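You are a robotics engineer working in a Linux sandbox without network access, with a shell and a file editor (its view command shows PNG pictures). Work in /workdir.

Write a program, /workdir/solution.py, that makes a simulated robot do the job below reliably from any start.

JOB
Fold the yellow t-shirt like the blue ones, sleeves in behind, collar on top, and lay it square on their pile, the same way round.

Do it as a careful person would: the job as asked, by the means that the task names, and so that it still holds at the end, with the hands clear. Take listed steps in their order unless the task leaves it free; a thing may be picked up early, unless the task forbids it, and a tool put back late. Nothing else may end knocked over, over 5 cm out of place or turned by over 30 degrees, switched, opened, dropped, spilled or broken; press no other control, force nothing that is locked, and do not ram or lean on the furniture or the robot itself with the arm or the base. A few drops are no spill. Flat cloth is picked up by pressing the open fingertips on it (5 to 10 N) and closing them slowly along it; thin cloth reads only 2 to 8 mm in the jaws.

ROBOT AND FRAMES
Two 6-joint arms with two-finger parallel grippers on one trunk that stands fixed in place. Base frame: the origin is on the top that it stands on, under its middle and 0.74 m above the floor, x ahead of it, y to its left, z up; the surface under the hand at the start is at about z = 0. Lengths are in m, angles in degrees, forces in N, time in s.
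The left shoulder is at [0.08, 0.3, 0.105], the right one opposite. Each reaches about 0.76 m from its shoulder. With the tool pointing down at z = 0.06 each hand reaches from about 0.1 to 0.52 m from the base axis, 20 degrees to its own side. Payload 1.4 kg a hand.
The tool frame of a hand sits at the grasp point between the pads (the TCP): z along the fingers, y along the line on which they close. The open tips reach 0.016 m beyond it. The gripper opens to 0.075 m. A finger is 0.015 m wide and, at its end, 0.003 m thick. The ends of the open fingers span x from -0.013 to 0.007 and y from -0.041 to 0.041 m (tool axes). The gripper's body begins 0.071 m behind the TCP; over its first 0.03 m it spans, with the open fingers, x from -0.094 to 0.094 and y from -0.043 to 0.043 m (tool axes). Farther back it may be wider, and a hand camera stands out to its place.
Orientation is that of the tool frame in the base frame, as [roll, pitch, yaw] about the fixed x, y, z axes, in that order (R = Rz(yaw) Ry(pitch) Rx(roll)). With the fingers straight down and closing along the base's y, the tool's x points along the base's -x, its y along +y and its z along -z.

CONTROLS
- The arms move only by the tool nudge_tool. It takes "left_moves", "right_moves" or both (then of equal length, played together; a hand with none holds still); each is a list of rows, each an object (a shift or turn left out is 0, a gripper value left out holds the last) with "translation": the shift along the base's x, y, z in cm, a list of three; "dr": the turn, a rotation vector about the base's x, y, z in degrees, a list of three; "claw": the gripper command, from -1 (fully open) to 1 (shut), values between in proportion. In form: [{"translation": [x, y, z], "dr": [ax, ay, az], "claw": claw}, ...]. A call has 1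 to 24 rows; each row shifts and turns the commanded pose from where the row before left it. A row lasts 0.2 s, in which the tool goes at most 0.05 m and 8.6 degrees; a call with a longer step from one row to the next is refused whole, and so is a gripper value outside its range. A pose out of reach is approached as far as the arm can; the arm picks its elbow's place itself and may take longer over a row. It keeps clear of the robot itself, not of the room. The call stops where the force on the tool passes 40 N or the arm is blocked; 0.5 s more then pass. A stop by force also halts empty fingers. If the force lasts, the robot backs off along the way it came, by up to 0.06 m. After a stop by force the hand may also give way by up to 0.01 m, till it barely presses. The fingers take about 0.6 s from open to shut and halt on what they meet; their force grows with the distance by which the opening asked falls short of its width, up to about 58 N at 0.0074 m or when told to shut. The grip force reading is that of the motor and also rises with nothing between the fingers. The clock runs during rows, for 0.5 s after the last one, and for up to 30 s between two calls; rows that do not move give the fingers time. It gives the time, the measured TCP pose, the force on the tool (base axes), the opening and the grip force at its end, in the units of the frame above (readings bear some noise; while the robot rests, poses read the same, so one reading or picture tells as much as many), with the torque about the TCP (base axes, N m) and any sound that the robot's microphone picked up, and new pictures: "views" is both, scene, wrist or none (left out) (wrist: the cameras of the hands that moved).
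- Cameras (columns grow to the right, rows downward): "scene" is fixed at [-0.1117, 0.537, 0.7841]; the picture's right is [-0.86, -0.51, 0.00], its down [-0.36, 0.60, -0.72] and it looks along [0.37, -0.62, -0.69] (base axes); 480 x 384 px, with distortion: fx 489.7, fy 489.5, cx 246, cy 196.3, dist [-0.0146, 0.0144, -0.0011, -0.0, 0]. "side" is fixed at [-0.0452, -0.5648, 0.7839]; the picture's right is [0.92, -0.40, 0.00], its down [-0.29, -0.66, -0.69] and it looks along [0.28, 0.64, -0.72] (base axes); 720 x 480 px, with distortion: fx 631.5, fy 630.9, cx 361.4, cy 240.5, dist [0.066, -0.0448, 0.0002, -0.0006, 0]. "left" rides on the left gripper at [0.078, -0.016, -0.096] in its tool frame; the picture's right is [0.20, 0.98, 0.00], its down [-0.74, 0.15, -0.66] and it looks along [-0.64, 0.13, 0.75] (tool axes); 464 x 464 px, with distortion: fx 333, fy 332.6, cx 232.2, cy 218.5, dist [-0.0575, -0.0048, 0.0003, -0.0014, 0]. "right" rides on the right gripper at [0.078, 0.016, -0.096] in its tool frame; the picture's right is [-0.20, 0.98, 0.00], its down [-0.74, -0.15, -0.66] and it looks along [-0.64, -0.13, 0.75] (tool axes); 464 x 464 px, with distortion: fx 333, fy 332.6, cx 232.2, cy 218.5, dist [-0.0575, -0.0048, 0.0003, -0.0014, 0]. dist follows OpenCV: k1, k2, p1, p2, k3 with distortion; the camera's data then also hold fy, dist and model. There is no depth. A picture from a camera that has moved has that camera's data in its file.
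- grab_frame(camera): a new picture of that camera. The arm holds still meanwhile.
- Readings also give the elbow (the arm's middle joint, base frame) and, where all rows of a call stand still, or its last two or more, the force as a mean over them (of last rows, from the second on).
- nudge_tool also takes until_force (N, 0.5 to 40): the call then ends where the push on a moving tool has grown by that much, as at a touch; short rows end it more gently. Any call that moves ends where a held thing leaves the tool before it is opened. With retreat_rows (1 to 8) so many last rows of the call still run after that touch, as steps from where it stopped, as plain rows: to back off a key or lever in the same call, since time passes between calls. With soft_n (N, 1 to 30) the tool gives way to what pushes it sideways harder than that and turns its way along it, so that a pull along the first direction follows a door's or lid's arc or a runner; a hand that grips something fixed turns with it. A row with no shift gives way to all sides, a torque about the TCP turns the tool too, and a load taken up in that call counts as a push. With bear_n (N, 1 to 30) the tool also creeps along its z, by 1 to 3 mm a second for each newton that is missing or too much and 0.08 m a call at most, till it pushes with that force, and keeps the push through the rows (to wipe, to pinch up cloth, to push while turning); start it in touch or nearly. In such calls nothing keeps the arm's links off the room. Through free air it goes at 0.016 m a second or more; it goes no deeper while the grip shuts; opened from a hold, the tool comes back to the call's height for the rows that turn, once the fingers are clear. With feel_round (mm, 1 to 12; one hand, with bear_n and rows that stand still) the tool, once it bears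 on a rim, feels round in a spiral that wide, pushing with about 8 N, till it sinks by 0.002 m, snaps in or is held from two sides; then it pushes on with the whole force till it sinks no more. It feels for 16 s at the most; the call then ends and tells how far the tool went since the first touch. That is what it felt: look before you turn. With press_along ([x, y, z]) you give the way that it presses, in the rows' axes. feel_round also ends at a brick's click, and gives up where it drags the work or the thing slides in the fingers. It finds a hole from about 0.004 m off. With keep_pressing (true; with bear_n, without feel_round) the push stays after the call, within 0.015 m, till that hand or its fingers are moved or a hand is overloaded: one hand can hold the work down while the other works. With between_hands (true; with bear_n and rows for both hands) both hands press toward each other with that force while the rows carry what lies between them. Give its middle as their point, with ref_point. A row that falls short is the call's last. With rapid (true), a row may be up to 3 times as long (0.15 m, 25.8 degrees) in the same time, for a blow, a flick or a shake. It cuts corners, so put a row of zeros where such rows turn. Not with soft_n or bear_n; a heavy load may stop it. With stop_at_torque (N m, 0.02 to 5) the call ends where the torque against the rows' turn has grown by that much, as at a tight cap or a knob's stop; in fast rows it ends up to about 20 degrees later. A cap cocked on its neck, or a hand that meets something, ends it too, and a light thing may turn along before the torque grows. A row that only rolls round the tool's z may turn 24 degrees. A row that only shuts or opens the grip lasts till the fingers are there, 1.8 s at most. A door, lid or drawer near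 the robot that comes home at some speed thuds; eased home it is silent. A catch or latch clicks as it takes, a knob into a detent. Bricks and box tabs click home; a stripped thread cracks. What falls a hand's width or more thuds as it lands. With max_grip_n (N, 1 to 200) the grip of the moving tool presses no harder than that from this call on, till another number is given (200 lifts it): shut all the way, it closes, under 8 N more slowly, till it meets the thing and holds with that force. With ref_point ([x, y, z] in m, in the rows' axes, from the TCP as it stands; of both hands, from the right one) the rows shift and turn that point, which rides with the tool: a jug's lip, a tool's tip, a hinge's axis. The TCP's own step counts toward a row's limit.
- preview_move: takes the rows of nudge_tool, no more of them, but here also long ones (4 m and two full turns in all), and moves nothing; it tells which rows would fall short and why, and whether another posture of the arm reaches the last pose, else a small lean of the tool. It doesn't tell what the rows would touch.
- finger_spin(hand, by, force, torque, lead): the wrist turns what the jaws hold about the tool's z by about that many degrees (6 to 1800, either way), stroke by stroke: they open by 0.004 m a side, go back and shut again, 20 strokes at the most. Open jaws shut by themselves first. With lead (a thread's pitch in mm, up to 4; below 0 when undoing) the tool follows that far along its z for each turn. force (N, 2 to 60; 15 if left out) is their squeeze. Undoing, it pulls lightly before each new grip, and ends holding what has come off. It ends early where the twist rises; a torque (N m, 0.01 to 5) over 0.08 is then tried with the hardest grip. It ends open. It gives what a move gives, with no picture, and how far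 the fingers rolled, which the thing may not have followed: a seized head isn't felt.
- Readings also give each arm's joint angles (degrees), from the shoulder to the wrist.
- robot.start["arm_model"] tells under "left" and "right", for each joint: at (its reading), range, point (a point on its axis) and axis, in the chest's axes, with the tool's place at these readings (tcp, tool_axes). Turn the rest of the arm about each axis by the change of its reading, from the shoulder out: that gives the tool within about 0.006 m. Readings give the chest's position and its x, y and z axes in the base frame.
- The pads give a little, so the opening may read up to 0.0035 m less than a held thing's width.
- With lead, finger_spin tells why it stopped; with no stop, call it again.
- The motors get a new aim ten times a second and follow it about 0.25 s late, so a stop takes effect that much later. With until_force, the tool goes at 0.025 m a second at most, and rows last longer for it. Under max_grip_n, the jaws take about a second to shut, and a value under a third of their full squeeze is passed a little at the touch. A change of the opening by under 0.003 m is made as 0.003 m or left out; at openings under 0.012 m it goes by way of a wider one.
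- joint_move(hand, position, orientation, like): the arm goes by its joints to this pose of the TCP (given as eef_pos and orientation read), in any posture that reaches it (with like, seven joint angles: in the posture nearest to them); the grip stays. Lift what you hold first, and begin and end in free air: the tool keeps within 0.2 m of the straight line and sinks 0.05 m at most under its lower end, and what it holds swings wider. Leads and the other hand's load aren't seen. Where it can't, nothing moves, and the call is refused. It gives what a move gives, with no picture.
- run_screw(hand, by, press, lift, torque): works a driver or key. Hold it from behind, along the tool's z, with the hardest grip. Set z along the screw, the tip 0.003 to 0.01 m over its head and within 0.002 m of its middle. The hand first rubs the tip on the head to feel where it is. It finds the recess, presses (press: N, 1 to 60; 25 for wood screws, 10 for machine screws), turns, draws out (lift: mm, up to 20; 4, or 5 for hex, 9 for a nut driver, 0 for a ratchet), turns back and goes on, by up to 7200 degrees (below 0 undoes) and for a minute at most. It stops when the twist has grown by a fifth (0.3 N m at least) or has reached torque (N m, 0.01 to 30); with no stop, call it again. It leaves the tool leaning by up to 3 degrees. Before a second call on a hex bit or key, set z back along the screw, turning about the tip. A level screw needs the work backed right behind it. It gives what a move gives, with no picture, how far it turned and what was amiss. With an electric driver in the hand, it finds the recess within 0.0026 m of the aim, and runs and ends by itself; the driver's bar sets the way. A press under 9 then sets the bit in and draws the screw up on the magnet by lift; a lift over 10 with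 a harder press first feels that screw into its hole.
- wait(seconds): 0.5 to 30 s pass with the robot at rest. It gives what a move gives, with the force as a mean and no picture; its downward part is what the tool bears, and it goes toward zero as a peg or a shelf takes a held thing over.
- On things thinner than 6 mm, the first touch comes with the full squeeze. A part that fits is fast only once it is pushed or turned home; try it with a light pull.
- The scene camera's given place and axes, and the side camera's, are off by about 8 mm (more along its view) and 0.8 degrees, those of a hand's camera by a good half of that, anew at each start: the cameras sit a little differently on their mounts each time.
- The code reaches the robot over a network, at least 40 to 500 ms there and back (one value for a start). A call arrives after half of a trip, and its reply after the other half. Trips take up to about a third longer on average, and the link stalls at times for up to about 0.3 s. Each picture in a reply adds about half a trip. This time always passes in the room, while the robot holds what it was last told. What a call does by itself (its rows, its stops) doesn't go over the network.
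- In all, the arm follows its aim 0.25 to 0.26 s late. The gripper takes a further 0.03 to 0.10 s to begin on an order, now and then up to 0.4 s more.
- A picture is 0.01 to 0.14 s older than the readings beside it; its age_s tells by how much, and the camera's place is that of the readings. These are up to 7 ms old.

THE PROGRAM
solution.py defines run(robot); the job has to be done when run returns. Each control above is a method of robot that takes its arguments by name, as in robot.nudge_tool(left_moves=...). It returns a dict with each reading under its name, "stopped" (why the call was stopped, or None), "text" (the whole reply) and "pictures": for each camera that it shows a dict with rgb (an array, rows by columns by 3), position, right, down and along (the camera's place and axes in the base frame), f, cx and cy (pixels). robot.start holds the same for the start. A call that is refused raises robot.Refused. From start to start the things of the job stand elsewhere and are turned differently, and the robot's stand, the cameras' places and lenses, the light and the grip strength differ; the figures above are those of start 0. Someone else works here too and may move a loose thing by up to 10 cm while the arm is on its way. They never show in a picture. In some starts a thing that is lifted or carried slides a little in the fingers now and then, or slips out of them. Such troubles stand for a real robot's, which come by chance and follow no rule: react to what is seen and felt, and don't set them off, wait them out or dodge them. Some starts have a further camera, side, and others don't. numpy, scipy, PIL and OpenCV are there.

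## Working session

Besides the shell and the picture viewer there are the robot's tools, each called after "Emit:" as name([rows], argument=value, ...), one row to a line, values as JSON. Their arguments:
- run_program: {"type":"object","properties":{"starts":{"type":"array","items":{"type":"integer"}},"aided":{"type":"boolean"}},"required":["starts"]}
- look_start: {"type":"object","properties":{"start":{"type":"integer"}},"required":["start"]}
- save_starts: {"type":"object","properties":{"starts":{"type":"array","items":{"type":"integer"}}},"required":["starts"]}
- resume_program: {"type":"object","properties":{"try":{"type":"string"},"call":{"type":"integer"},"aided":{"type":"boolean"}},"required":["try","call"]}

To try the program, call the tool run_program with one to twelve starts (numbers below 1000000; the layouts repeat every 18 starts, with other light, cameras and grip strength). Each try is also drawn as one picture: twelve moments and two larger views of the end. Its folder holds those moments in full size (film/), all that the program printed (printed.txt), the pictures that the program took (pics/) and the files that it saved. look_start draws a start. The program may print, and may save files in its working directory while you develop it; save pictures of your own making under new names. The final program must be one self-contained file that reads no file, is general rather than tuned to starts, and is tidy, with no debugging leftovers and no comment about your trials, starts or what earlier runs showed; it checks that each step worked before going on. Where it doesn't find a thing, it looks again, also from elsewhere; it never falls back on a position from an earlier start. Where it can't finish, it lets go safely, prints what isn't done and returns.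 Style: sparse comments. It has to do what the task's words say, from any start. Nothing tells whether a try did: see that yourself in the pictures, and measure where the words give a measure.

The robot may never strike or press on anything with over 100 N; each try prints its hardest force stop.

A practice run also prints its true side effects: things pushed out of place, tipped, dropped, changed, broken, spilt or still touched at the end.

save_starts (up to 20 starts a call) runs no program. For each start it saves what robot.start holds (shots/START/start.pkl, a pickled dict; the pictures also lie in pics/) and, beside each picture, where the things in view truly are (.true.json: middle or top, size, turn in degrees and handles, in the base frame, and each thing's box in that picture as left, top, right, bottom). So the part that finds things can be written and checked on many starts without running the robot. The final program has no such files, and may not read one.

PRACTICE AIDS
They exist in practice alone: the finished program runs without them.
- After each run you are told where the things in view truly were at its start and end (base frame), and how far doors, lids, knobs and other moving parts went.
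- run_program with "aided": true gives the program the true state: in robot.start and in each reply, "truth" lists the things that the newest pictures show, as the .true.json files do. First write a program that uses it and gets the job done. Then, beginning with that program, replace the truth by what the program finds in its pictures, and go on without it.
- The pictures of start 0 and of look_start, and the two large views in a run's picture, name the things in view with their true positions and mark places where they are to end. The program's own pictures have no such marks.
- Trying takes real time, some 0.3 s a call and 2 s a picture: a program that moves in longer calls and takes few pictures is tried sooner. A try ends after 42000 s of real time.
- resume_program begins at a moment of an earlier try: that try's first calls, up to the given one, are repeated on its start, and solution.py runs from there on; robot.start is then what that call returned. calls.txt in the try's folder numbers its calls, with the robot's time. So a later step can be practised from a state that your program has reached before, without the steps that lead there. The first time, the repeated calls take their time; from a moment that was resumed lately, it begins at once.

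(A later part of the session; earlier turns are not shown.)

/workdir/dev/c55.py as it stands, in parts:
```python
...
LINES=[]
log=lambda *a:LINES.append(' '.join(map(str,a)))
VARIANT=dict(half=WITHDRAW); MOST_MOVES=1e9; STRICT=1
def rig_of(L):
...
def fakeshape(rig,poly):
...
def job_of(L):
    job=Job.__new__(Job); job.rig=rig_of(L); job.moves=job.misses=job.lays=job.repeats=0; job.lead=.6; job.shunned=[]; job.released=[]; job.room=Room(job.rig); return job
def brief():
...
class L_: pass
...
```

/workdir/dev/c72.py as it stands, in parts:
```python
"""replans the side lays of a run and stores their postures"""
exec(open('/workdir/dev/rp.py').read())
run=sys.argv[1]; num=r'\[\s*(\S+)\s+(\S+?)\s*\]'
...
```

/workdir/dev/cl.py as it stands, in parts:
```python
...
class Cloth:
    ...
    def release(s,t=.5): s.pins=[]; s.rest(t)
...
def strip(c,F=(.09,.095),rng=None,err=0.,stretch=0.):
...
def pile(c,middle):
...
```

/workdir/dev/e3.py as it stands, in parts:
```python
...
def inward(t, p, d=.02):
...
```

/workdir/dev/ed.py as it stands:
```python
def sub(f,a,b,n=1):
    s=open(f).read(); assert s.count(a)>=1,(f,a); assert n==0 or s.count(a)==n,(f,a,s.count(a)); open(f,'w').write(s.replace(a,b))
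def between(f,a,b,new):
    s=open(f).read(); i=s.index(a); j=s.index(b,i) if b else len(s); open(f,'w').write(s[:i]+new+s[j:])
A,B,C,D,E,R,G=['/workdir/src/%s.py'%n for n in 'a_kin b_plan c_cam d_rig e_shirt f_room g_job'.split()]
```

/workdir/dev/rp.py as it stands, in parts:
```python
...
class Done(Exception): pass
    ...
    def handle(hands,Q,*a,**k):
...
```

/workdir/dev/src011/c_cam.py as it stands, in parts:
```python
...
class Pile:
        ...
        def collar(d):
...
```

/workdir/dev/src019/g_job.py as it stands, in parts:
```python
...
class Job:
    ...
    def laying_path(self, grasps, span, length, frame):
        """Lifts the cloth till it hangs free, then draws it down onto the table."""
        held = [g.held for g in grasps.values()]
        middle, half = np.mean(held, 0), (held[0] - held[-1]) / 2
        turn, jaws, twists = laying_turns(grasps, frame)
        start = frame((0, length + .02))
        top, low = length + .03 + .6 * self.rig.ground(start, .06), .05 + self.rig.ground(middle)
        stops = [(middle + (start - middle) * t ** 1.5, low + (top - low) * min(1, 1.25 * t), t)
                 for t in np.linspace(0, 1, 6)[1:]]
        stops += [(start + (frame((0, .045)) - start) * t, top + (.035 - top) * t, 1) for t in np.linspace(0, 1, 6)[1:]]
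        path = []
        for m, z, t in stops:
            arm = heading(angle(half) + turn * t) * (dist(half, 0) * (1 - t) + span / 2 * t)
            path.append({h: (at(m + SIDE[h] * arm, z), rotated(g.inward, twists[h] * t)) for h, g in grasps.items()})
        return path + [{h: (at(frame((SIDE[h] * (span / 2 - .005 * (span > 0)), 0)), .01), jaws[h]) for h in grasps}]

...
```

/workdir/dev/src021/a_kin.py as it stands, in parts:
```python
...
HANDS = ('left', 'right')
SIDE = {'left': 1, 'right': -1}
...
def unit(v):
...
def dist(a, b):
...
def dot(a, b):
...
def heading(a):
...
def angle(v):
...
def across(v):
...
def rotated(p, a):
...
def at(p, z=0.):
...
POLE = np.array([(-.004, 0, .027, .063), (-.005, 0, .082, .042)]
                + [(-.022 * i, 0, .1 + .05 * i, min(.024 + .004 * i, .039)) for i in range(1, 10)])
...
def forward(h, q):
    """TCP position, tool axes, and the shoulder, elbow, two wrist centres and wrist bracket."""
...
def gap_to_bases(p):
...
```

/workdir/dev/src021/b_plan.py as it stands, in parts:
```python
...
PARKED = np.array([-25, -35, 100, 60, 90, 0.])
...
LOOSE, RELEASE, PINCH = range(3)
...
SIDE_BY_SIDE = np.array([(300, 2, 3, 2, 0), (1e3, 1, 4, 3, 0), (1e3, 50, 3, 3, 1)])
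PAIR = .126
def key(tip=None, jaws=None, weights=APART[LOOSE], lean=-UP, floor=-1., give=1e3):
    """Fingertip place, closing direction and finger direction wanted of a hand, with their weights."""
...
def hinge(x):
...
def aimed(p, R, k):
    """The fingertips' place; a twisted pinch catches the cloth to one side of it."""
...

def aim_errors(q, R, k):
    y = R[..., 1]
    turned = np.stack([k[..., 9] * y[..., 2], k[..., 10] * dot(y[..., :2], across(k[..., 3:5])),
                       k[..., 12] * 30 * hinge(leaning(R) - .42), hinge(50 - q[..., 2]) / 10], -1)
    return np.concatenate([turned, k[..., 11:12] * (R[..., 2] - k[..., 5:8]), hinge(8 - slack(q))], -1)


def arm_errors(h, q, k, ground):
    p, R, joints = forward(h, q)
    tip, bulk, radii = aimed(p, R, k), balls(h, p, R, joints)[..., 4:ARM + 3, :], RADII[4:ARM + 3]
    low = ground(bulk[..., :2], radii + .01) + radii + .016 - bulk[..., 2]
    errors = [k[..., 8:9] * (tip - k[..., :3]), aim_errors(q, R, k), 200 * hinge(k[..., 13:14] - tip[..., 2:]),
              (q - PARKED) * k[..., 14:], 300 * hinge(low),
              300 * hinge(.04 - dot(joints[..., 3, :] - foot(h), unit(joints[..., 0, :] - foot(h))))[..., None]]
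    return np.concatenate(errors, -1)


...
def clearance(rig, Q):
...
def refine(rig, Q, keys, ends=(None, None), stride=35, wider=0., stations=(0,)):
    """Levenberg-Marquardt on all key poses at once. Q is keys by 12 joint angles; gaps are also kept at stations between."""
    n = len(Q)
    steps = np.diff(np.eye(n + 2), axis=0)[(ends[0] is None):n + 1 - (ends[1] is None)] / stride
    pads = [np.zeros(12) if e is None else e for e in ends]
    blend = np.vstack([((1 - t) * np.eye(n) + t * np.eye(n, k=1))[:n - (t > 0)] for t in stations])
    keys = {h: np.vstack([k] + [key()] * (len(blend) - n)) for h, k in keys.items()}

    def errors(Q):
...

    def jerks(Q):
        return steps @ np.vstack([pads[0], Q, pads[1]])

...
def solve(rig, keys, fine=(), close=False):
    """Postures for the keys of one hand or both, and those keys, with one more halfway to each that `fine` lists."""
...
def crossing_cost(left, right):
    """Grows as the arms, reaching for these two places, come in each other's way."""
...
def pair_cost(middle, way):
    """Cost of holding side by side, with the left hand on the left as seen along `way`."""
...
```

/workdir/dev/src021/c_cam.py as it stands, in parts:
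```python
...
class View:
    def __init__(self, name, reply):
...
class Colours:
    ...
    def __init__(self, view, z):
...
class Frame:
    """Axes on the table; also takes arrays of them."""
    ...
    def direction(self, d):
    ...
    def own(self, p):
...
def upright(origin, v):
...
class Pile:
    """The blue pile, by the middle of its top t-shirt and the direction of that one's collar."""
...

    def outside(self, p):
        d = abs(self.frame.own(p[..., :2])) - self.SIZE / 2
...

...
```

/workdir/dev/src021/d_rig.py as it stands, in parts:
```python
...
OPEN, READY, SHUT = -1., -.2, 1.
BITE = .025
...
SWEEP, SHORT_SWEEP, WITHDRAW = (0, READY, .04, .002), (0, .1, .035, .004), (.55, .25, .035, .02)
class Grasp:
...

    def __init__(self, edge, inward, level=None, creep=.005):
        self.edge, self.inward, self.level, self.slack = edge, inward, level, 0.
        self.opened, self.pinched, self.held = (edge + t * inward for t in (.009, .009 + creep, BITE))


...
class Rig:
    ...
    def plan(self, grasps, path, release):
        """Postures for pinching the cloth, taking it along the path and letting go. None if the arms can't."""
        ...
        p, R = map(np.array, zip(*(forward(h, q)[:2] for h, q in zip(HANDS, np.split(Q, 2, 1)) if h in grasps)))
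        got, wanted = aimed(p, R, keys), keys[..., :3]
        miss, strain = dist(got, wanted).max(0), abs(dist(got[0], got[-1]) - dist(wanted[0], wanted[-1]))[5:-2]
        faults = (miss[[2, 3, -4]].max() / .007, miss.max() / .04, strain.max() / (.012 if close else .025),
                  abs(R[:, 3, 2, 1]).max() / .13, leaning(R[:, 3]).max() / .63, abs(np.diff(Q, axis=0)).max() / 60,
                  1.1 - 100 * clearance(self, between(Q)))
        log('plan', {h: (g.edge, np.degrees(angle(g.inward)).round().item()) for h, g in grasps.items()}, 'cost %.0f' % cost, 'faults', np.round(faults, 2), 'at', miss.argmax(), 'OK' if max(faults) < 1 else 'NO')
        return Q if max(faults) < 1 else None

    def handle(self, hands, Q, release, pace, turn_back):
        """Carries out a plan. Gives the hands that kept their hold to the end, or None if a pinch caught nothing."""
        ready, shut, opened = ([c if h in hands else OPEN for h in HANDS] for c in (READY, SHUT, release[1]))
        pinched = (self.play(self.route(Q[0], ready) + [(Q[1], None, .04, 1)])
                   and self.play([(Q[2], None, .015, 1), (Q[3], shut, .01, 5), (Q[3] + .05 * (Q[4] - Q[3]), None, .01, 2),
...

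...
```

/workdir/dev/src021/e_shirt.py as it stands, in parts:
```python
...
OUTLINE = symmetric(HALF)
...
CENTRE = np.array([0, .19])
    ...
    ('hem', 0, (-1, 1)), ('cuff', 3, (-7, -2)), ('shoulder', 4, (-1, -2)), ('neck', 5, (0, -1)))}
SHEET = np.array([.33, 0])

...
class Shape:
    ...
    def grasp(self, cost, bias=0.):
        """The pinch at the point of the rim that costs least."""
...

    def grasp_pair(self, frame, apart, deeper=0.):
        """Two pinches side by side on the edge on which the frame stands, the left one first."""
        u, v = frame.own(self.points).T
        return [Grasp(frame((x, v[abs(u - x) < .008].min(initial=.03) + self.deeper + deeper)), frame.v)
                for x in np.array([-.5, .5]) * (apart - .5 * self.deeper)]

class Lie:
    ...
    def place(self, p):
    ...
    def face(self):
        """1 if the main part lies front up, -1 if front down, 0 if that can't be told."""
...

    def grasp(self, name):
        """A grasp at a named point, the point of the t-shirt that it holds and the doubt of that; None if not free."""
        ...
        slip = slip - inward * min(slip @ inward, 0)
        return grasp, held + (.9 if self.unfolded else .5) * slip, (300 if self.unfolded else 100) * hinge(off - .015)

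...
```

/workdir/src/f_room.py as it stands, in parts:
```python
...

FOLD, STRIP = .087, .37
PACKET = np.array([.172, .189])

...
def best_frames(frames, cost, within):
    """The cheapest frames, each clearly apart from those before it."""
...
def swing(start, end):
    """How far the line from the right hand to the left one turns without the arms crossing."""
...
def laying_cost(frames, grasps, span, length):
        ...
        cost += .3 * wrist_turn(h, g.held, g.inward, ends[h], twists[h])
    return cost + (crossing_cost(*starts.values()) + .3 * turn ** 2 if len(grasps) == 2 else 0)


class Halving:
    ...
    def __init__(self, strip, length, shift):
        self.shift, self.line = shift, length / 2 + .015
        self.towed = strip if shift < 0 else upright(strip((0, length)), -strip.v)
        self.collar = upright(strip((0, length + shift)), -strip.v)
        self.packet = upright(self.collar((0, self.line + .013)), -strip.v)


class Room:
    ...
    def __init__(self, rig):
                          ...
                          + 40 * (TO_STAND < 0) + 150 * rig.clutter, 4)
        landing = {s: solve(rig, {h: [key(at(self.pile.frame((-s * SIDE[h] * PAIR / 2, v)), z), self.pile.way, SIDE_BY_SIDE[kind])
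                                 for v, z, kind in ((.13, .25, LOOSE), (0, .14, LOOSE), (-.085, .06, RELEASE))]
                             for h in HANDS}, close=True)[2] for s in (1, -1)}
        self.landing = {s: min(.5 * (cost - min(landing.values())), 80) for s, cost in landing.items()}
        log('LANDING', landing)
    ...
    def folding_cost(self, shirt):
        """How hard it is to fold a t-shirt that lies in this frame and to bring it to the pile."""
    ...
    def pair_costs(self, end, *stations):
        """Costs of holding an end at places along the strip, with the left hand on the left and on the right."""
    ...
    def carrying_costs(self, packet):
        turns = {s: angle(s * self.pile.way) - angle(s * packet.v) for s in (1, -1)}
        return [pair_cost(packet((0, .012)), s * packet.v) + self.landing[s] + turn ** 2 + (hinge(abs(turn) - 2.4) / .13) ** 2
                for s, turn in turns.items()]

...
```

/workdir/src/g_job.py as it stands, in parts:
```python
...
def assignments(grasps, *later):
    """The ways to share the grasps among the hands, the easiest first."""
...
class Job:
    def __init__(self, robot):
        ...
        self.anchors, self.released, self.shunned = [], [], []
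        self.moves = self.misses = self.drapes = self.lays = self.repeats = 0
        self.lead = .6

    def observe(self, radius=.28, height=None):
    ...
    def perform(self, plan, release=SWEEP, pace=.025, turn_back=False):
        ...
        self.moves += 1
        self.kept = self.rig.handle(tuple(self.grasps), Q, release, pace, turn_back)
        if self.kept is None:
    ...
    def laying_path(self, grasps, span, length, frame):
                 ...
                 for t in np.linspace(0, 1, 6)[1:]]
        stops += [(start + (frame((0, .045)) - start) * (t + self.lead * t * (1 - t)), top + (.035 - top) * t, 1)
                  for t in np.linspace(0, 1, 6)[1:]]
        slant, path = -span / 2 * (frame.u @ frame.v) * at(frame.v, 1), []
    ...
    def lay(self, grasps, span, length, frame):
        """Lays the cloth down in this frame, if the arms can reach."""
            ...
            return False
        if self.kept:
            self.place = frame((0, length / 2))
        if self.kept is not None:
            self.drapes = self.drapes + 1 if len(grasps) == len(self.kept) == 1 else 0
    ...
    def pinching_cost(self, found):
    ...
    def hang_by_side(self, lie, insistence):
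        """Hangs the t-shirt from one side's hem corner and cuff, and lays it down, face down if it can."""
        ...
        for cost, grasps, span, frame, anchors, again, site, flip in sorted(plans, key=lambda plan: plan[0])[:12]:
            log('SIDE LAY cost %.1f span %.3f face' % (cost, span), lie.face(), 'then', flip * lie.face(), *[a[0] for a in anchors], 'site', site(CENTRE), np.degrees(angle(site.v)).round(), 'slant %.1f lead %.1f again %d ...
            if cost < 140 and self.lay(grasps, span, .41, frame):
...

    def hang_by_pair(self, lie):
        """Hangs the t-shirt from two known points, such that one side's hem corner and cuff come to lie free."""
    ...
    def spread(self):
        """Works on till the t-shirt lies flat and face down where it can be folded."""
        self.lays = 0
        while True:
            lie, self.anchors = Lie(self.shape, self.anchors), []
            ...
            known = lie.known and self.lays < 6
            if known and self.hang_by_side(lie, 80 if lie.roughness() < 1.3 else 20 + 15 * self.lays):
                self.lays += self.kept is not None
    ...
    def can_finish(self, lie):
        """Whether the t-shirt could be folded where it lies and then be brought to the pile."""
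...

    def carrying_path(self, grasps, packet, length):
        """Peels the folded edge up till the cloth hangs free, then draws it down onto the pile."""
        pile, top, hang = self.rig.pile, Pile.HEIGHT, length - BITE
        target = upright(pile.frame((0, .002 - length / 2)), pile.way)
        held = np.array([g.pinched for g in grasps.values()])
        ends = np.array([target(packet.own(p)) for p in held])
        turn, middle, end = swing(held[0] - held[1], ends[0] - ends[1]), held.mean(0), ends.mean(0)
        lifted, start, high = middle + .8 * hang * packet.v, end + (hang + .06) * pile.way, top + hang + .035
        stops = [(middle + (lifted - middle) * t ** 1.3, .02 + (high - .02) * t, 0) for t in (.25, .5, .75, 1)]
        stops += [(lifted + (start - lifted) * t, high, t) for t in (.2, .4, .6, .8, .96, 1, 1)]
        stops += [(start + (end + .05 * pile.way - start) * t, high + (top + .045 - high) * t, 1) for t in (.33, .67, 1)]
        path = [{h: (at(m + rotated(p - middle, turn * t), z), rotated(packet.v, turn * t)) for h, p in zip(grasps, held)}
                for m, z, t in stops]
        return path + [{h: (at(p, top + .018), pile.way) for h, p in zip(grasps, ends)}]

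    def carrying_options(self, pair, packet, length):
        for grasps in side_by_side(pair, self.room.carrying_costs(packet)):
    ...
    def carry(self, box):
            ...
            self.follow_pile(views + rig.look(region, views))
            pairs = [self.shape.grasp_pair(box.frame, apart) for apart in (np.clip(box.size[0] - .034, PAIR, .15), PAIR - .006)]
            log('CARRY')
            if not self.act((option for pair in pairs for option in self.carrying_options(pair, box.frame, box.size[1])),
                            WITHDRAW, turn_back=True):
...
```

```bash
cd /workdir; cat dev/c58.py; cat dev/c56.py; cat dev/ops.sh; sed -n 45,60p runs/021_start277/calls.txt | cut -c1-150
```

```text
"""side lays, each shown in the frame of its planned site with the held side on the right"""
exec(open('/workdir/dev/use.py').read())
import re
run=sys.argv[1]; H=int(sys.argv[2]); ims=[]; S=H/.5; W=int(S*.56)
for a in sys.argv[3:]:
    s,_,which=a.partition(':'); L=open(f'/workdir/runs/{run}_start{s}/log.txt').read().split('NOTE ')[1:]
    for n in range(len(L)-1):
        if which and n+1 not in eval('range(%s)'%which.replace('_',',')): continue
        ls=[l for l in L[n].split('\n') if l.startswith(('SIDE LAY','PAIR','TIPS'))]
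        if not ls or not ls[-1].startswith('SIDE'): continue
        rig,V,e=undump(f'/workdir/runs/{run}_start{s}/step{n+1}.pkl')
        m=re.search(r'site \[\s*(\S+)\s+(\S+?)\s*\] (\S+)',ls[-1]); o=np.array([float(m[1]),float(m[2])]); v=heading(np.radians(float(m[3]))); u=-across(v)
        if not len(e['released']): continue
        u=u*np.sign((np.mean(e['released'],0)-o)@u)
        f=lambda p:tuple((np.array([(np.array(p[:2])-o)@u,-(np.array(p[:2])-o)@v])*S+(W/2,H/2)).round().astype(int).tolist())
        M=cv2.getAffineTransform(np.float32([px(o),px(o+.2*u),px(o+.2*v)]),np.float32([f(o),f(o+.2*u),f(o+.2*v)]))
        im=show(fused(V,rig.ground(GRID)+.005)); im=cv2.warpAffine(cv2.GaussianBlur(im,(0,0),.6),M,(W,H),flags=cv2.INTER_CUBIC)
        cv2.polylines(im,[np.array([f(o+p[0]*u+p[1]*v) for p in OUTLINE-CENTRE])],True,(200,200,200),1)
        for p in e['released']: cv2.circle(im,f(p),3,(0,0,255),-1)
        t=e['truth']
        if t:
            for p in t['own_corners']: cv2.circle(im,f(p),3,(255,0,255),1)
            cv2.circle(im,f(t['neck']),3,(0,200,0),-1)
        r=re.search(r'rough (\S+)',L[n+1]); sp=re.search(r'span (\S+)',ls[-1])[1]
        cv2.putText(im,'%s.%d r%s'%(s,n+1,r and r[1]),(3,12),0,.42,(255,255,255),1); cv2.putText(im,'%s %s'%(sp,t and t['lies_open']),(3,H-4),0,.42,(255,255,255),1); ims.append(im)
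C=int(os.environ.get('C',7)); ims+=[0*ims[0]]*(-len(ims)%C)
cv2.imwrite('/workdir/v/a.png',np.vstack([np.hstack(ims[i:i+C]) for i in range(0,len(ims),C)]))
"""half folds: strip and packet in the same frame (held end at the bottom)"""
exec(open('/workdir/dev/use.py').read())
import re
run=sys.argv[1]; H=int(sys.argv[2]); ims=[]; W=int(H*.52); S=H/.56
for s in sys.argv[3:]:
    L=open(f'/workdir/runs/{run}_start{s}/log.txt').read().split('NOTE ')
    for n in range(1,len(L)-1):
        if '\nHALF\n' not in L[n] or 'MISSED' in L[n]: continue
        how=('half','0')
        rig,V,d=undump(f'/workdir/runs/{run}_start{s}/step{n}.pkl'); G=d['grasps']; v=G['left'][1]; u=-across(v); o=(G['left'][0]+G['right'][0])/2+(.18-float(how[1])/2)*v
        f=lambda p:tuple((np.array([(np.array(p[:2])-o)@u,-(np.array(p[:2])-o)@v])*S+(W/2,H/2)).round().astype(int).tolist())
        M=cv2.getAffineTransform(np.float32([px(o),px(o+.2*u),px(o+.2*v)]),np.float32([f(o),f(o+.2*u),f(o+.2*v)]))
        for k in (n-1,n):
            rig,V,e=undump(f'/workdir/runs/{run}_start{s}/step{k}.pkl'); im=cv2.warpAffine(show(fused(V,rig.ground(GRID)+(.01 if k<n else .02))),M,(W,H),flags=cv2.INTER_CUBIC)
            cv2.line(im,(W//2,0),(W//2,H),(255,255,255),1)
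            for p,c in zip([G[h][0] for h in HANDS] if k<n else d['released'],[(0,0,255),(255,0,0)]): cv2.circle(im,f(p),4,c,-1)
            t=e['truth']
            if t:
                for p in t['own_corners']: cv2.circle(im,f(p),3,(255,0,255),1)
                cv2.circle(im,f(t['neck']),3,(0,200,0),-1)
            cv2.putText(im,'%s.%d'%(s,k) if k<n else how[0]+' '+how[1],(3,14),0,.5,(255,255,255),1); ims.append(im)
C=int(os.environ.get('C',8)); ims+=[0*ims[0]]*(-len(ims)%C)
cv2.imwrite('/workdir/v/a.png',np.vstack([np.hstack(ims[i:i+C]) for i in range(0,len(ims),C)]))
#!/bin/sh
r=$1; shift
for s in "$@"; do f=/workdir/runs/${r}_start$s/log.txt; [ $r = f ] && f=/tmp/f_start$s/log.txt; echo "== $s"; awk '/^NOTE/{printf "| %s: ",$2} /^LIE/{printf "a%s e%s r%s f%s ",substr($3,3),$5,$11,$NF} /^(SIDE|PAIR|TIPS|HALF$|TOW$|CARRY|MISSED|LOST|MIDDLE|SLIDE)/{printf "%s ",$1} /^FOLD SIDE/{printf "FOLD "} /^(UNTIDY|ON PILE|PACKET|BOX|PILE MOVED|EXP|TUG)/{printf "%s ",$0} /^LAY/{if($3>0)printf "span%s ",$3} /PREVIEW/{printf "pv "} /^plan/{n++} /^NOTE/{if(n>1)printf "(plans %d) ",n; n=0} END{print ""}' $f | tr -d '[]'; done
45 259.6 s nudge_tool
46 279.8 s nudge_tool
47 283.8 s nudge_tool
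48 288.3 s nudge_tool
49 291.5 s nudge_tool
50 297.4 s nudge_tool
51 300.8 s nudge_tool
52 319.6 s nudge_tool
53 323.5 s nudge_tool
54 329.8 s nudge_tool
55 331.3 s nudge_tool
56 334.5 s nudge_tool
57 340.5 s nudge_tool
58 344.0 s nudge_tool
59 350.0 s nudge_tool
60 353.4 s nudge_tool
```

```bash
cd /workdir; export OMP_NUM_THREADS=1 OPENBLAS_NUM_THREADS=1; C=8 python3 dev/c58.py 021 200 262 282 260 253 274; python3 -c "
import cv2; print(cv2.imread('/workdir/v/a.png').shape)"
```

```text
(1000, 1792, 3)
```

View /workdir/v/a.png

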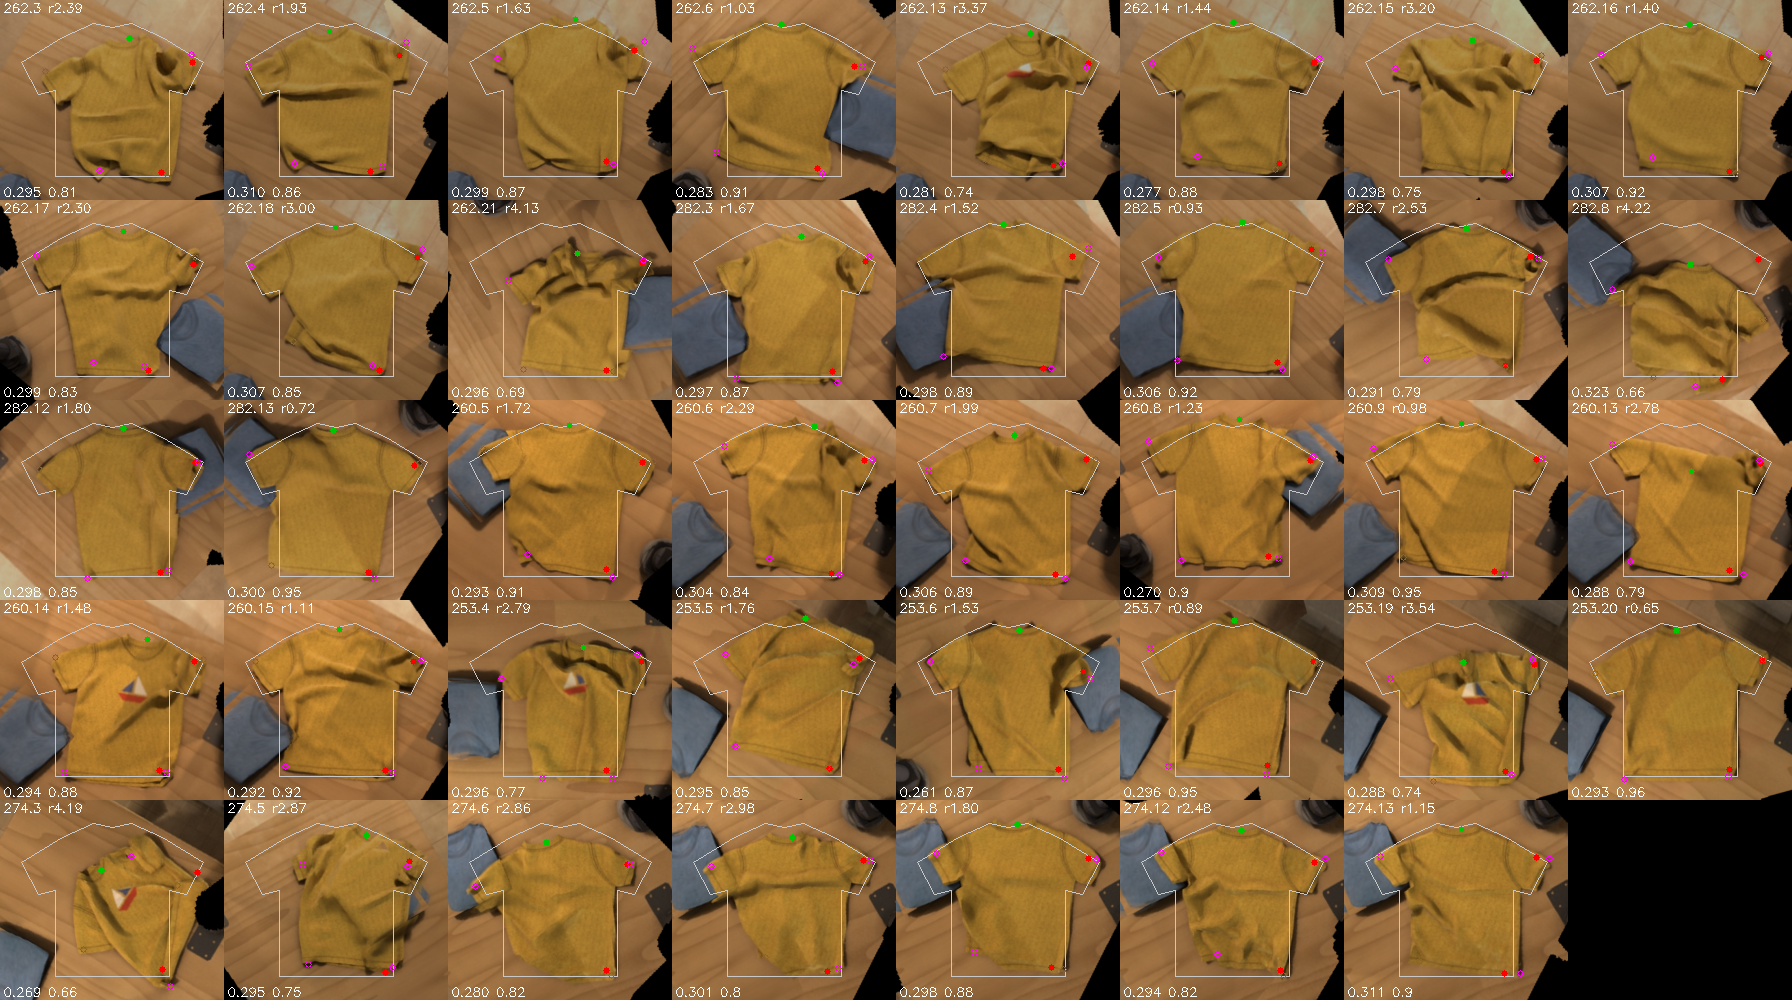

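```bash
cd /workdir; cat > /tmp/e1.py <<'EOF'
exec(open('/workdir/dev/ed.py').read())
sub(B,"""              (q - PARKED) * k[..., 14:], 300 * hinge(low),
""","""              (q - PARKED) * k[..., 14:], 300 * hinge(low), 25 * np.sign(k[..., 10:11]) * hinge(.4 - aligned(R, k))[..., None],
""")
sub(B,"""def aim_errors(q, R, k):""",'''def aligned(R, k):
    return dot(R[..., :2, 1], k[..., 3:5])


def facing(h, q, keys):
    """The keys with the jaws' direction that way round in which the postures mostly have it."""
    keys = keys.copy()
    keys[:, 3:5] *= 1 if keys[:, 10] @ aligned(forward(h, q)[1], keys) >= 0 else -1
    return keys


def aim_errors(q, R, k):''')
sub(B,"""    keys = {h: np.vstack([k] + [key()] * (len(blend) - n)) for h, k in keys.items()}
""","""    keys = {h: np.vstack([facing(h, q, keys[h])] + [key()] * (len(blend) - n)) for h, q in zip(HANDS, np.split(Q, 2, 1))}
""")
sub(D,"""                  1.1 - 100 * clearance(self, between(Q)))
""","""                  1.1 - 100 * clearance(self, between(Q)), 1 - (twist * np.sign(twist[:, 3:4])).min())
""")
sub(D,"""        got, wanted = aimed(p, R, keys), keys[..., :3]
""","""        got, wanted, twist = aimed(p, R, keys), keys[..., :3], aligned(R, keys)
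""")
# wider mouth
sub(D,'''    def __init__(self, edge, inward, level=None, creep=.005):
        self.edge, self.inward, self.level, self.slack = edge, inward, level, 0.
        self.opened, self.pinched, self.held = (edge + t * inward for t in (.009, .009 + creep, BITE))
''','''    def __init__(self, edge, inward, level=None, creep=.005, wider=0.):
        self.edge, self.inward, self.level, self.slack, self.claw = edge, inward, level, 0., READY - wider / .0375
        self.opened, self.pinched, self.held = (edge + (t + wider / 2) * inward for t in (.009, .009 + creep, BITE))
''')
sub(D,'''    def handle(self, hands, Q, release, pace, turn_back):''','''    def handle(self, grasps, Q, release, pace, turn_back):''')
sub(D,'''        ready, shut, opened = ([c if h in hands else OPEN for h in HANDS] for c in (READY, SHUT, release[1]))
''','''        hands, ready = tuple(grasps), [grasps[h].claw if h in grasps else OPEN for h in HANDS]
        shut, opened = ([c if h in hands else OPEN for h in HANDS] for c in (SHUT, release[1]))
''')
sub(G,"self.rig.handle(tuple(self.grasps), Q","self.rig.handle(self.grasps, Q")
sub(E,'''    def grasp_pair(self, frame, apart, deeper=0.):''','''    def grasp_pair(self, frame, apart, deeper=0., wider=0.):''')
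sub(E,'''self.deeper + deeper)), frame.v)''','''self.deeper + deeper)), frame.v, wider=wider)''')
# pole
sub(R,"""    return cost + (crossing_cost(*starts.values()) + .3 * turn ** 2 if len(grasps) == 2 else 0)
""","""    hanging = np.array([frames((t * span, length + .02)) for t in np.linspace(-.6, .6, 7)])
    cost += (hinge(.045 - np.minimum(dist(hanging, 0) - POLE[0, 3], gap_to_bases(at(hanging)) + .02).min(0)) / .008) ** 2
    return cost + (crossing_cost(*starts.values()) + .3 * turn ** 2 if len(grasps) == 2 else 0)
""")
sub(G,"        self.lead = .6\n","")
sub(G,"start + (frame((0, .045)) - start) * (t + self.lead * t * (1 - t)), top + (.035 - top) * t, 1)\n                  for t","start + (frame((0, .045)) - start) * t, top + (.035 - top) * t, 1) for t")
sub(G,"'slant %.1f lead %.1f again %d' % (np.degrees(angle(slant)), self.lead, again)","'slant %.1f again %d' % (np.degrees(angle(slant)), again)")
# open-end carry
sub(R,"""        self.shift, self.line = shift, length / 2 + .015
""","""        self.shift, self.line = shift, length / 2 + LAP
""")
sub(R,"""        self.packet = upright(self.collar((0, self.line + .013)), -strip.v)
""","""        self.packet = upright(strip((0, shift)), strip.v)
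""")
sub(R,"FOLD, STRIP = .087, .37\n","FOLD, STRIP, LAP = .087, .37, -.002\n")
between(R,"        landing = {s: solve","        self.landing =","""        end = self.pile.collar(PACKET[1])
        landing = {s: solve(rig, {h: [key(at(end((-s * SIDE[h] * PAIR / 2, v)), z), end.v, SIDE_BY_SIDE[kind])
                                 for v, z, kind in ((.225, .25, LOOSE), (.095, .14, LOOSE), (.01, .06, RELEASE))]
                             for h in HANDS}, close=True)[2] for s in (1, -1)}
""")
sub(R,"turns = {s: angle(s * self.pile.way) - angle(s * packet.v) for s in (1, -1)}","turns = {s: angle(-s * self.pile.way) - angle(s * packet.v) for s in (1, -1)}")
sub(R,"return [pair_cost(packet((0, .012)), s * packet.v) + self.landing[s] + turn ** 2 + (hinge(abs(turn) - 2.4) / .13) ** 2\n                for s, turn in turns.items()]",
 "return [cost + self.landing[s] + turn ** 2 + (hinge(abs(turn) - 2.4) / .13) ** 2\n                for (s, turn), cost in zip(turns.items(), self.pair_costs(packet, (0, 1)))]")
sub(C,"    def outside(self, p):",'''    def collar(self, length):
        """A frame on the collar end of a garment of this length on the pile, looking inward."""
        return upright(self.frame((0, length / 2)), -self.way)

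    def outside(self, p):''')
between(G,"    def carrying_path","    def carrying_options",'''    def carrying_path(self, grasps, packet, length):
        """Peels the collar end up till the cloth hangs free, then draws it down onto the pile."""
        target, top, hang = self.rig.pile.collar(length), Pile.HEIGHT, length - BITE
        held = np.array([g.pinched for g in grasps.values()])
        ends = np.array([target(packet.own(p)) for p in held])
        turn, middle, end = swing(held[0] - held[1], ends[0] - ends[1]), held.mean(0), ends.mean(0)
        lifted, start, high = middle + .8 * hang * packet.v, end + (hang + .06) * target.v, top + hang + .035
        stops = [(middle + (lifted - middle) * t ** 1.3, .02 + (high - .02) * t, 0) for t in (.25, .5, .75, 1)]
        stops += [(lifted + (start - lifted) * t, high, t) for t in (.2, .4, .6, .8, .96, 1, 1)]
        stops += [(start + (end + .05 * target.v - start) * t, high + (top + .045 - high) * t, 1) for t in (.33, .67, 1)]
        path = [{h: (at(m + rotated(p - middle, turn * t), z), rotated(packet.v, turn * t)) for h, p in zip(grasps, held)}
                for m, z, t in stops]
        return path + [{h: (at(p, top + .018), target.v) for h, p in zip(grasps, ends)}]

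''')
sub(G,"""            pairs = [self.shape.grasp_pair(box.frame, apart) for apart in (np.clip(box.size[0] - .034, PAIR, .15), PAIR - .006)]
""","""            end = upright(box.frame((0, box.size[1])), -box.way)
            pairs = [self.shape.grasp_pair(end, apart, 0, VARIANT['wider']) for apart in (PAIR, PAIR - .006)]
""")
sub(G,"self.carrying_options(pair, box.frame, box.size[1]))","self.carrying_options(pair, end, box.size[1]))")
# pull
sub(E,'''    def grasp(self, name):''','''    def grasp(self, name, trust=None):''')
sub(E,"held + (.9 if self.unfolded else .5) * slip,","held + (trust or (.9 if self.unfolded else .5)) * slip,")
sub(G,"    def hang_by_pair(self, lie):",'''    def draw_out(self, lie):
        """Lifts an edge of the outspread t-shirt, pulls it taut and draws the t-shirt a little way by it."""
        plans, shirt = [], lie.frame
        drag, aside, turn = (g.ravel() for g in np.meshgrid(np.arange(VARIANT['drag'], .17, .02), np.linspace(-.3, .3, 3), np.linspace(-1.5, 1.5, 5)))
        for i, (names, out) in enumerate(EDGES):
            found = [lie.grasp(name, .3) for name in names]
            if not all(found) or VARIANT.get('edge', i) != i:
                continue
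            (first, a, _), (second, b, _) = found
            middle, far, span = (a + b) / 2, CENTRE - .16 * out, dist(a, b) + VARIANT['span']
            rest = lie.place(far) + shirt.direction(middle - far)
            edges = upright(rest + drag[:, None] * shirt.direction(out + aside[:, None] * across(out)).T if 0 else
                            rest + drag[:, None] * (shirt.direction(out) + aside[:, None] * shirt.direction(across(out))),
                            rotated(shirt.v, turn * drag))
            shirts = upright(edges(-middle), edges.v)
            lack = sum(dist(g.held, rest + shirt.direction(p - middle)) for g, p, _ in found)
            base = (self.room.folding_cost(shirts) - self.room.costs.min() + self.pinching_cost([(g, p, 0) for g, p, _ in found])
                    + drag * (150 + 100 * abs(aside) + 30 * abs(turn)) - 400 * lack)
            for awkward, grasps in zip((0, 12), assignments([first, second])):
                frames = Frame(edges.origin, edges.direction(unit(b - a) * (1 if grasps['left'] is second else -1)), edges.direction(-out))
                cost = base + awkward + laying_cost(frames, grasps, span, VARIANT['lift'])
                plans += [(cost[j], grasps, span, frames[j], shirts[j](CENTRE), i, lack, drag[j], aside[j], turn[j]) for j in best_frames(frames, cost, 40)]
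        for cost, grasps, span, frame, place, *more in sorted(plans, key=lambda plan: plan[0])[:6]:
            log('PULL cost %.1f span %.3f edge, lack, drag, aside, turn' % (cost, span), np.array(more))
            if cost < 100 and self.lay(grasps, span, VARIANT['lift'], frame):
                self.place = place
                return True
        return False

    def hang_by_pair(self, lie):''')
sub(G,"""rest + drag[:, None] * shirt.direction(out + aside[:, None] * across(out)).T if 0 else
                            ""","")
sub(E,"SHEET = np.array","""EDGES = [((('hem', s), ('cuff', s)), heading(-.25) * (s, 1)) for s in (1, -1)] + [((('hem', 1), ('hem', -1)), np.array([0, -1.]))]
SHEET = np.array""")
sub(G,"""            if known and self.hang_by_side(""","""            if known and lie.face() < 0 and lie.unfolded and self.shape.area > .093 and self.pulls < 3 and self.draw_out(lie):
                self.pulls += self.kept is not None
            elif known and self.hang_by_side(""")
sub(G,"""        if self.kept:
            self.place = frame((0, length / 2))
""","""        if self.kept and length > .2:
            self.place, self.pulls = frame((0, length / 2)), 0
""")
sub(G,"self.lays = self.repeats = 0\n","self.lays = self.repeats = self.pulls = 0\n")
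sub(G,"        self.lays = 0\n        while True:","        self.lays = self.pulls = 0\n        while True:")
sub('/workdir/dev/rp.py',"VARIANT=dict(half=WITHDRAW)","VARIANT=dict(half=WITHDRAW,wider=.01,drag=.03,span=.02,lift=.09)")
sub('/workdir/dev/rp.py',"job.repeats=0;","job.repeats=job.pulls=0;")
EOF
python3 /tmp/e1.py; sed -n '/^class Pile/,$p' src/c_cam.py; cat dev/c55.py
```

```text
class Pile:
    """The blue pile, by the middle of its top t-shirt and the direction of that one's collar."""
    HEIGHT, SIZE, PATTERN = .04, np.array([.18, .199]), folded_pattern()

    def __init__(self, views, table, before=None):
        maps = [Colours(v, .036) for v in views]
        blue = [(m.blue > -.04) & m.seen for m in maps]
        bare = sum((m.blue < -.15) & (m.yellow < .15) & m.seen for m in maps)
        seen = sum(m.seen for m in maps)
        relief = sum((blur(m.light, 1, k) - blur(m.light, 5, k)).clip(-.05, .05) * k for m, k in zip(maps, blue))
        relief = (20 * relief - bare) / (seen + .3)
        self.mask = (sum((m.blue > .03) & m.seen for m in maps) > .6 * seen) & morph(table, cv2.MORPH_DILATE, .05)
        self.mask = largest(morph(self.mask, cv2.MORPH_OPEN, .008))

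        def search(middle, way, reach, turn):
            frames, _ = nearby(middle, way, reach, turn)
            field = blur(relief, max(.6, 14 * reach))
            score = sum(weight * lookup(field, frames(p)) for *p, weight in self.PATTERN) / len(self.PATTERN)
            if before:
                score -= .8 * dist(frames.origin, before.middle) + .1 * dist(frames.v, before.way)
            return score.max(), frames.origin[score.argmax()], frames.v[score.argmax()]

        if before:
            found = [search(before.middle, before.way, *span) for span in ((.03, .2), (.12, .6))]
        else:
            middle = GRID[self.mask if self.mask.any() else table].mean(0)
            found = [search(middle, heading(a), .04, .4) for a in np.arange(8) * np.pi / 4]
        self.score, self.middle, self.way = max((search(*f[1:], .01, .06) for f in found), key=lambda f: f[0])
        self.frame = upright(self.middle, self.way)
        self.shown = ((sum(blue) + bare)[self.outside(GRID) < .01] > 0).mean()

    def collar(self, length):
        """A frame on the collar end of a garment of this length on the pile, looking inward."""
        return upright(self.frame((0, length / 2)), -self.way)

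    def outside(self, p):
        d = abs(self.frame.own(p[..., :2])) - self.SIZE / 2
        return dist(hinge(d), 0) + np.minimum(d.max(-1), 0)

    def apart(self, other):
        return dist(self.middle, other.middle) + .1 * dist(self.way, other.way)
"""Plan-only test of the best sites of layouts."""
exec(open('/workdir/dev/use.py').read())
LINES=[]
log=lambda *a:LINES.append(' '.join(map(str,a)))
VARIANT=dict(half=WITHDRAW); MOST_MOVES=1e9; STRICT=1
def rig_of(L):
    f=glob.glob(f'/workdir/runs/01[23]_start{L}/*.pkl'); rig,V,d=undump(f[0]); rig.clutter=morph(clutter(V),cv2.MORPH_DILATE,.03)
    p=true_pile(L); P=rig.pile; P.middle=np.array(p['centre'][:2]); P.way=heading(np.radians(p['yaw']+90)); P.frame=upright(P.middle,P.way)
    rig.commanded=np.array([0,-12,76,80,90,75.]*2); rig.margin=MARGIN
    rig.handle=lambda hands,Q,*a,**k:(setattr(rig,'Q',Q),hands)[1]
    return rig
def fakeshape(rig,poly):
    s=Shape.__new__(Shape); s.mask=fill(np.array(poly)); s.points=GRID[s.mask]; s.area=len(s.points)*CELL**2; s.rim=rim(s.mask); s.deeper=0; s.printed=False; s.depth=depth_in(s.mask)
    soft=blur(s.mask,10); s.inward=unit(lookup(np.stack(np.gradient(soft),-1),s.rim)); s.risk=.1*rig.hazard(s.rim,s.inward)
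    return s
def job_of(L):
    job=Job.__new__(Job); job.rig=rig_of(L); job.moves=job.misses=job.lays=job.repeats=0; job.lead=.6; job.shunned=[]; job.released=[]; job.room=Room(job.rig); return job
def brief():
    out=[]
    for l in LINES:
        if l.startswith('plan'):
            f=np.array(l.split('faults')[1].split('at')[0].strip(' []').split(),float); out.append(l.split('cost')[1].split()[0]+('' if f.max()<1 else '!%s%.1f'%('pmstljc'[f.argmax()],f.max())))
        elif l.startswith('HALVING'): out.append('|'+l.split()[1]+'/'+l.split()[-1])
    LINES.clear(); return ' '.join(out)
class L_: pass
if __name__=='__main__':
  ims=[]
  for L in map(int,sys.argv[1:]):
    t=time.time(); job=job_of(L); rig,room=job.rig,job.room; print('L',L,[l for l in LINES if 'LANDING' in l][-1][8:].replace('np.float64',''),'%.0fs'%(time.time()-t)); LINES.clear()
    im=np.full((*GRID.shape[:2],3),40,np.uint8); im[rig.table]=(70,95,130); im[TO_STAND<0]=0; im[rig.clutter]=(0,120,0); im[rig.pile.outside(GRID)<0]=(160,110,70); im=show(im[...,::-1]); P=rig.pile
    cv2.arrowedLine(im,tuple(px(P.middle).tolist()),tuple(px(P.middle+.08*P.way).tolist()),(255,255,255),3)
    c=room.costs.copy(); rng=np.random.default_rng(L)
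    for k in range(2):
        i=c.argmin(); F0=room.sites[i]; cv2.polylines(im,[px(np.array([F0(p) for p in OUTLINE]))],True,[(0,220,255),(255,255,255)][k],3-2*k)
        for n in range(3 if k==0 else 1):
            v=rotated(F0.v,rng.normal()*.12*(n>0)); F=upright(F0(CENTRE)+rng.normal(size=2)*.015*(n>0)-CENTRE[1]*v,v)
            lie=L_(); lie.frame=F; lie.size=np.ones(2); job.shape=fakeshape(rig,[F(p) for p in OUTLINE]); t=time.time(); ok=job.can_finish(lie)
            print('  ',k,F(CENTRE),'%4.0f'%np.degrees(angle(F.v)),'%.0f/%.0f'%(c[i],room.folding_cost(F)),'ok' if ok else 'FAIL',brief(),'%.0fs'%(time.time()-t),flush=True)
        c[dist(room.sites.origin,F0.origin)+.2*dist(room.sites.v,F0.v)<.2]=999
    print('   offsets',rig.offsets().round(1))
    im=im[20:400,60:560].copy(); cv2.putText(im,str(L),(5,40),0,1.4,(255,255,255),2); cv2.imwrite('/tmp/site%d.png'%L,cv2.resize(im,(300,228),interpolation=cv2.INTER_AREA))
```

```bash
cd /workdir; export OMP_NUM_THREADS=1 OPENBLAS_NUM_THREADS=1; sed -i "s/VARIANT=dict(half=WITHDRAW)/VARIANT=dict(half=WITHDRAW,wider=.01,drag=.03,span=.02,lift=.09)/; s/'pmstljc'/'pmstljcr'/" dev/c55.py; (timeout 560 python3 dev/c55.py 0 1 2 3 4 5 6 7 8 > /tmp/a.txt 2>&1 &) ; timeout 560 python3 dev/c55.py 9 10 11 12 13 14 15 16 17 > /tmp/b.txt 2>&1; sleep 5; cat /tmp/a.txt /tmp/b.txt | grep -v offsets | cut -c1-170
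```

```text
L 0 {1: (30.36526605034029), -1: (19.40210512960021)} 29s
   0 [0.305 0.015]   90 132/117 FAIL 7 10 |0.00/99 239 132!p1.4 127!p2.0 |-0.04/130 306 |0.04/213 |-0.07/228 361!p1.5 362!p1.6 |-0.21/230 2526!l1.7 1485!l1.4 |-0.18/235 1
   0 [0.297 0.02 ]   91 132/124 FAIL 7 18 |0.00/106 251 139!p1.6 137!p2.0 |-0.04/126 280 |-0.07/229 345 |-0.21/231 2288!c2.5 1223!l1.4 |-0.18/231 1301!l1.4 757!l1.1 |0.04
   0 [0.319 0.004]   99 132/130 FAIL 6 10 |0.00/105 407!p1.5 269!p1.7 |-0.04/155 460 |0.04/163 |-0.21/243 8944!t6.0 2587!l1.6 |-0.18/247 4264!c2.6 1352!l1.4 |-0.07/250 57
   1 [0.335 0.09 ]   45 137/116 ok 102 6 |-0.18/86 276 137!p2.0 158!p1.7 |-0.14/89 219 104 74 53s
L 1 {1: (36.511994555509894), -1: (41.17742648173159)} 6s
   0 [0.335 0.18 ]   60 37/27 ok 18 6 |-0.21/24 235 71 55 25s
   0 [0.349 0.187]   51 37/43 ok 41 10 |-0.25/40 316 90!p1.3 207!p2.0 |-0.21/45 252 85 113 58s
   0 [0.344 0.185]   56 37/26 ok 24 7 |-0.21/24 234 73 46 22s
   1 [0.275 0.03 ]   90 51/31 ok 7 43 |0.00/19 275 119!p1.6 108!p1.8 |-0.07/40 353 81 67 39s
L 9 {1: (19.29993550762119), -1: (130.72716096998414)} 29s
   0 [0.32 0.21]   60 42/27 ok 12 9 |-0.25/25 134 63 73 21s
   0 [0.337 0.203]   65 42/45 FAIL 17 7 |-0.21/41 136 66!p1.8 263!p2.0 |-0.18/65 133 124!p1.8 303!p1.8 |-0.25/83 186 86!p1.3 288!p2.0 |0.00/104 138 2726!l1.7 2374!c3.1 |-
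   0 [0.324 0.204]   63 42/32 ok 13 8 |-0.21/30 125!p1.0 66!p1.6 255!p1.9 |-0.18/47 146 132!p1.8 242!p1.6 |-0.25/66 224 72 128 70s
   1 [0.32 0.03]   15 65/50 ok 162 9 |0.00/19 116 57 16s
L 10 {1: (57.25732245231603), -1: (62.55356186981429)} 6s
   0 [ 0.335 -0.195]  -60 41/30 FAIL 7 18!p1.5 5s
   0 [ 0.331 -0.193]  -58 41/30 FAIL 7 18!p1.5 5s
   0 [ 0.348 -0.188]  -54 41/32 FAIL 8 28!p1.6 5s
   1 [0.29  0.015]  150 62/43 FAIL 52 96!p1.7 11s
L 11 {1: (23.71043351706365), -1: (34.59686750670341)} 7s
   0 [0.32  0.195]   60 83/65 FAIL  0s
   0 [0.316 0.187]   56 83/72 FAIL  0s
   0 [0.319 0.206]   64 83/85 ok 13 8 |-0.21/41 165 71!p1.8 250!p2.0 |-0.18/59 176 143!p1.9 262!p2.0 |-0.25/84 368 86 159 85s
   1 [0.275 0.105] -120 90/74 FAIL 23!p1.6 4s
```

```bash
cd /workdir; export OMP_NUM_THREADS=1 OPENBLAS_NUM_THREADS=1; pkill -f c55.py; grep -n "pmst" dev/c55.py | cut -c1-260; ps aux --sort=-%cpu | head -4 | cut -c1-150
```

```text
22:            f=np.array(l.split('faults')[1].split('at')[0].strip(' []').split(),float); out.append(l.split('cost')[1].split()[0]+('' if f.max()<1 else '!%s%.1f'%('pmstljcr'[f.argmax()],f.max())))
USER       PID %CPU %MEM    VSZ   RSS TTY      STAT START   TIME COMMAND
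root         1  0.3  0.3  67744 15436 ?        S<Ll Dec29   5:16 /process_api --firecracker-init --addr 0.0.0.0:2024 --max-ws-buffer-size 32768 --bloc
root     14043  0.3  0.0      0     0 ?        I    Dec29   0:07 [kdamond.0]
```

```bash
cd /workdir; export OMP_NUM_THREADS=1 OPENBLAS_NUM_THREADS=1; cat > /tmp/t1.py <<'EOF'
__name__='x'
exec(open('/workdir/dev/c55.py').read())
job=job_of(10); room=job.room; F=room.sites[room.costs.argmin()]
lie=L_(); lie.frame=F; lie.size=np.ones(2); job.shape=fakeshape(job.rig,[F(p) for p in OUTLINE]); t=time.time(); print(job.can_finish(lie),time.time()-t)
print('\n'.join(LINES))
EOF
python3 /tmp/t1.py; sed -n '/    def plan/,/return Q if/p' src/d_rig.py | tail -8
```

```text
False 3.3264734745025635
LANDING {1: np.float64(57.25732245231603), -1: np.float64(62.55356186981429)}
FOLDING COST 29.962865494804706 41.37386736130409
plan {'left': (array([ 0.116, -0.102]), 2.0), 'right': (array([ 0.186, -0.392]), 40.0)} cost 7 faults [0.01 0.01 0.   0.01 0.36 0.2  0.02 0.02] at 0 OK
plan {'left': (array([0.364, 0.042]), -122.0), 'right': (array([ 0.58 , -0.164]), -159.0)} cost 18 faults [1.46 0.28 0.   0.04 0.52 0.23 0.01 0.11] at 1 NO
        p, R = map(np.array, zip(*(forward(h, q)[:2] for h, q in zip(HANDS, np.split(Q, 2, 1)) if h in grasps)))
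        got, wanted, twist = aimed(p, R, keys), keys[..., :3], aligned(R, keys)
        miss, strain = dist(got, wanted).max(0), abs(dist(got[0], got[-1]) - dist(wanted[0], wanted[-1]))[5:-2]
        faults = (miss[[2, 3, -4]].max() / .007, miss.max() / .04, strain.max() / (.012 if close else .025),
                  abs(R[:, 3, 2, 1]).max() / .13, leaning(R[:, 3]).max() / .63, abs(np.diff(Q, axis=0)).max() / 60,
                  1.1 - 100 * clearance(self, between(Q)), 1 - (twist * np.sign(twist[:, 3:4])).min())
        log('plan', {h: (g.edge, np.degrees(angle(g.inward)).round().item()) for h, g in grasps.items()}, 'cost %.0f' % cost, 'faults', np.round(faults, 2), 'at', miss.argmax(), 'OK' if max(faults) < 1 else 'NO')
        return Q if max(faults) < 1 else None
```

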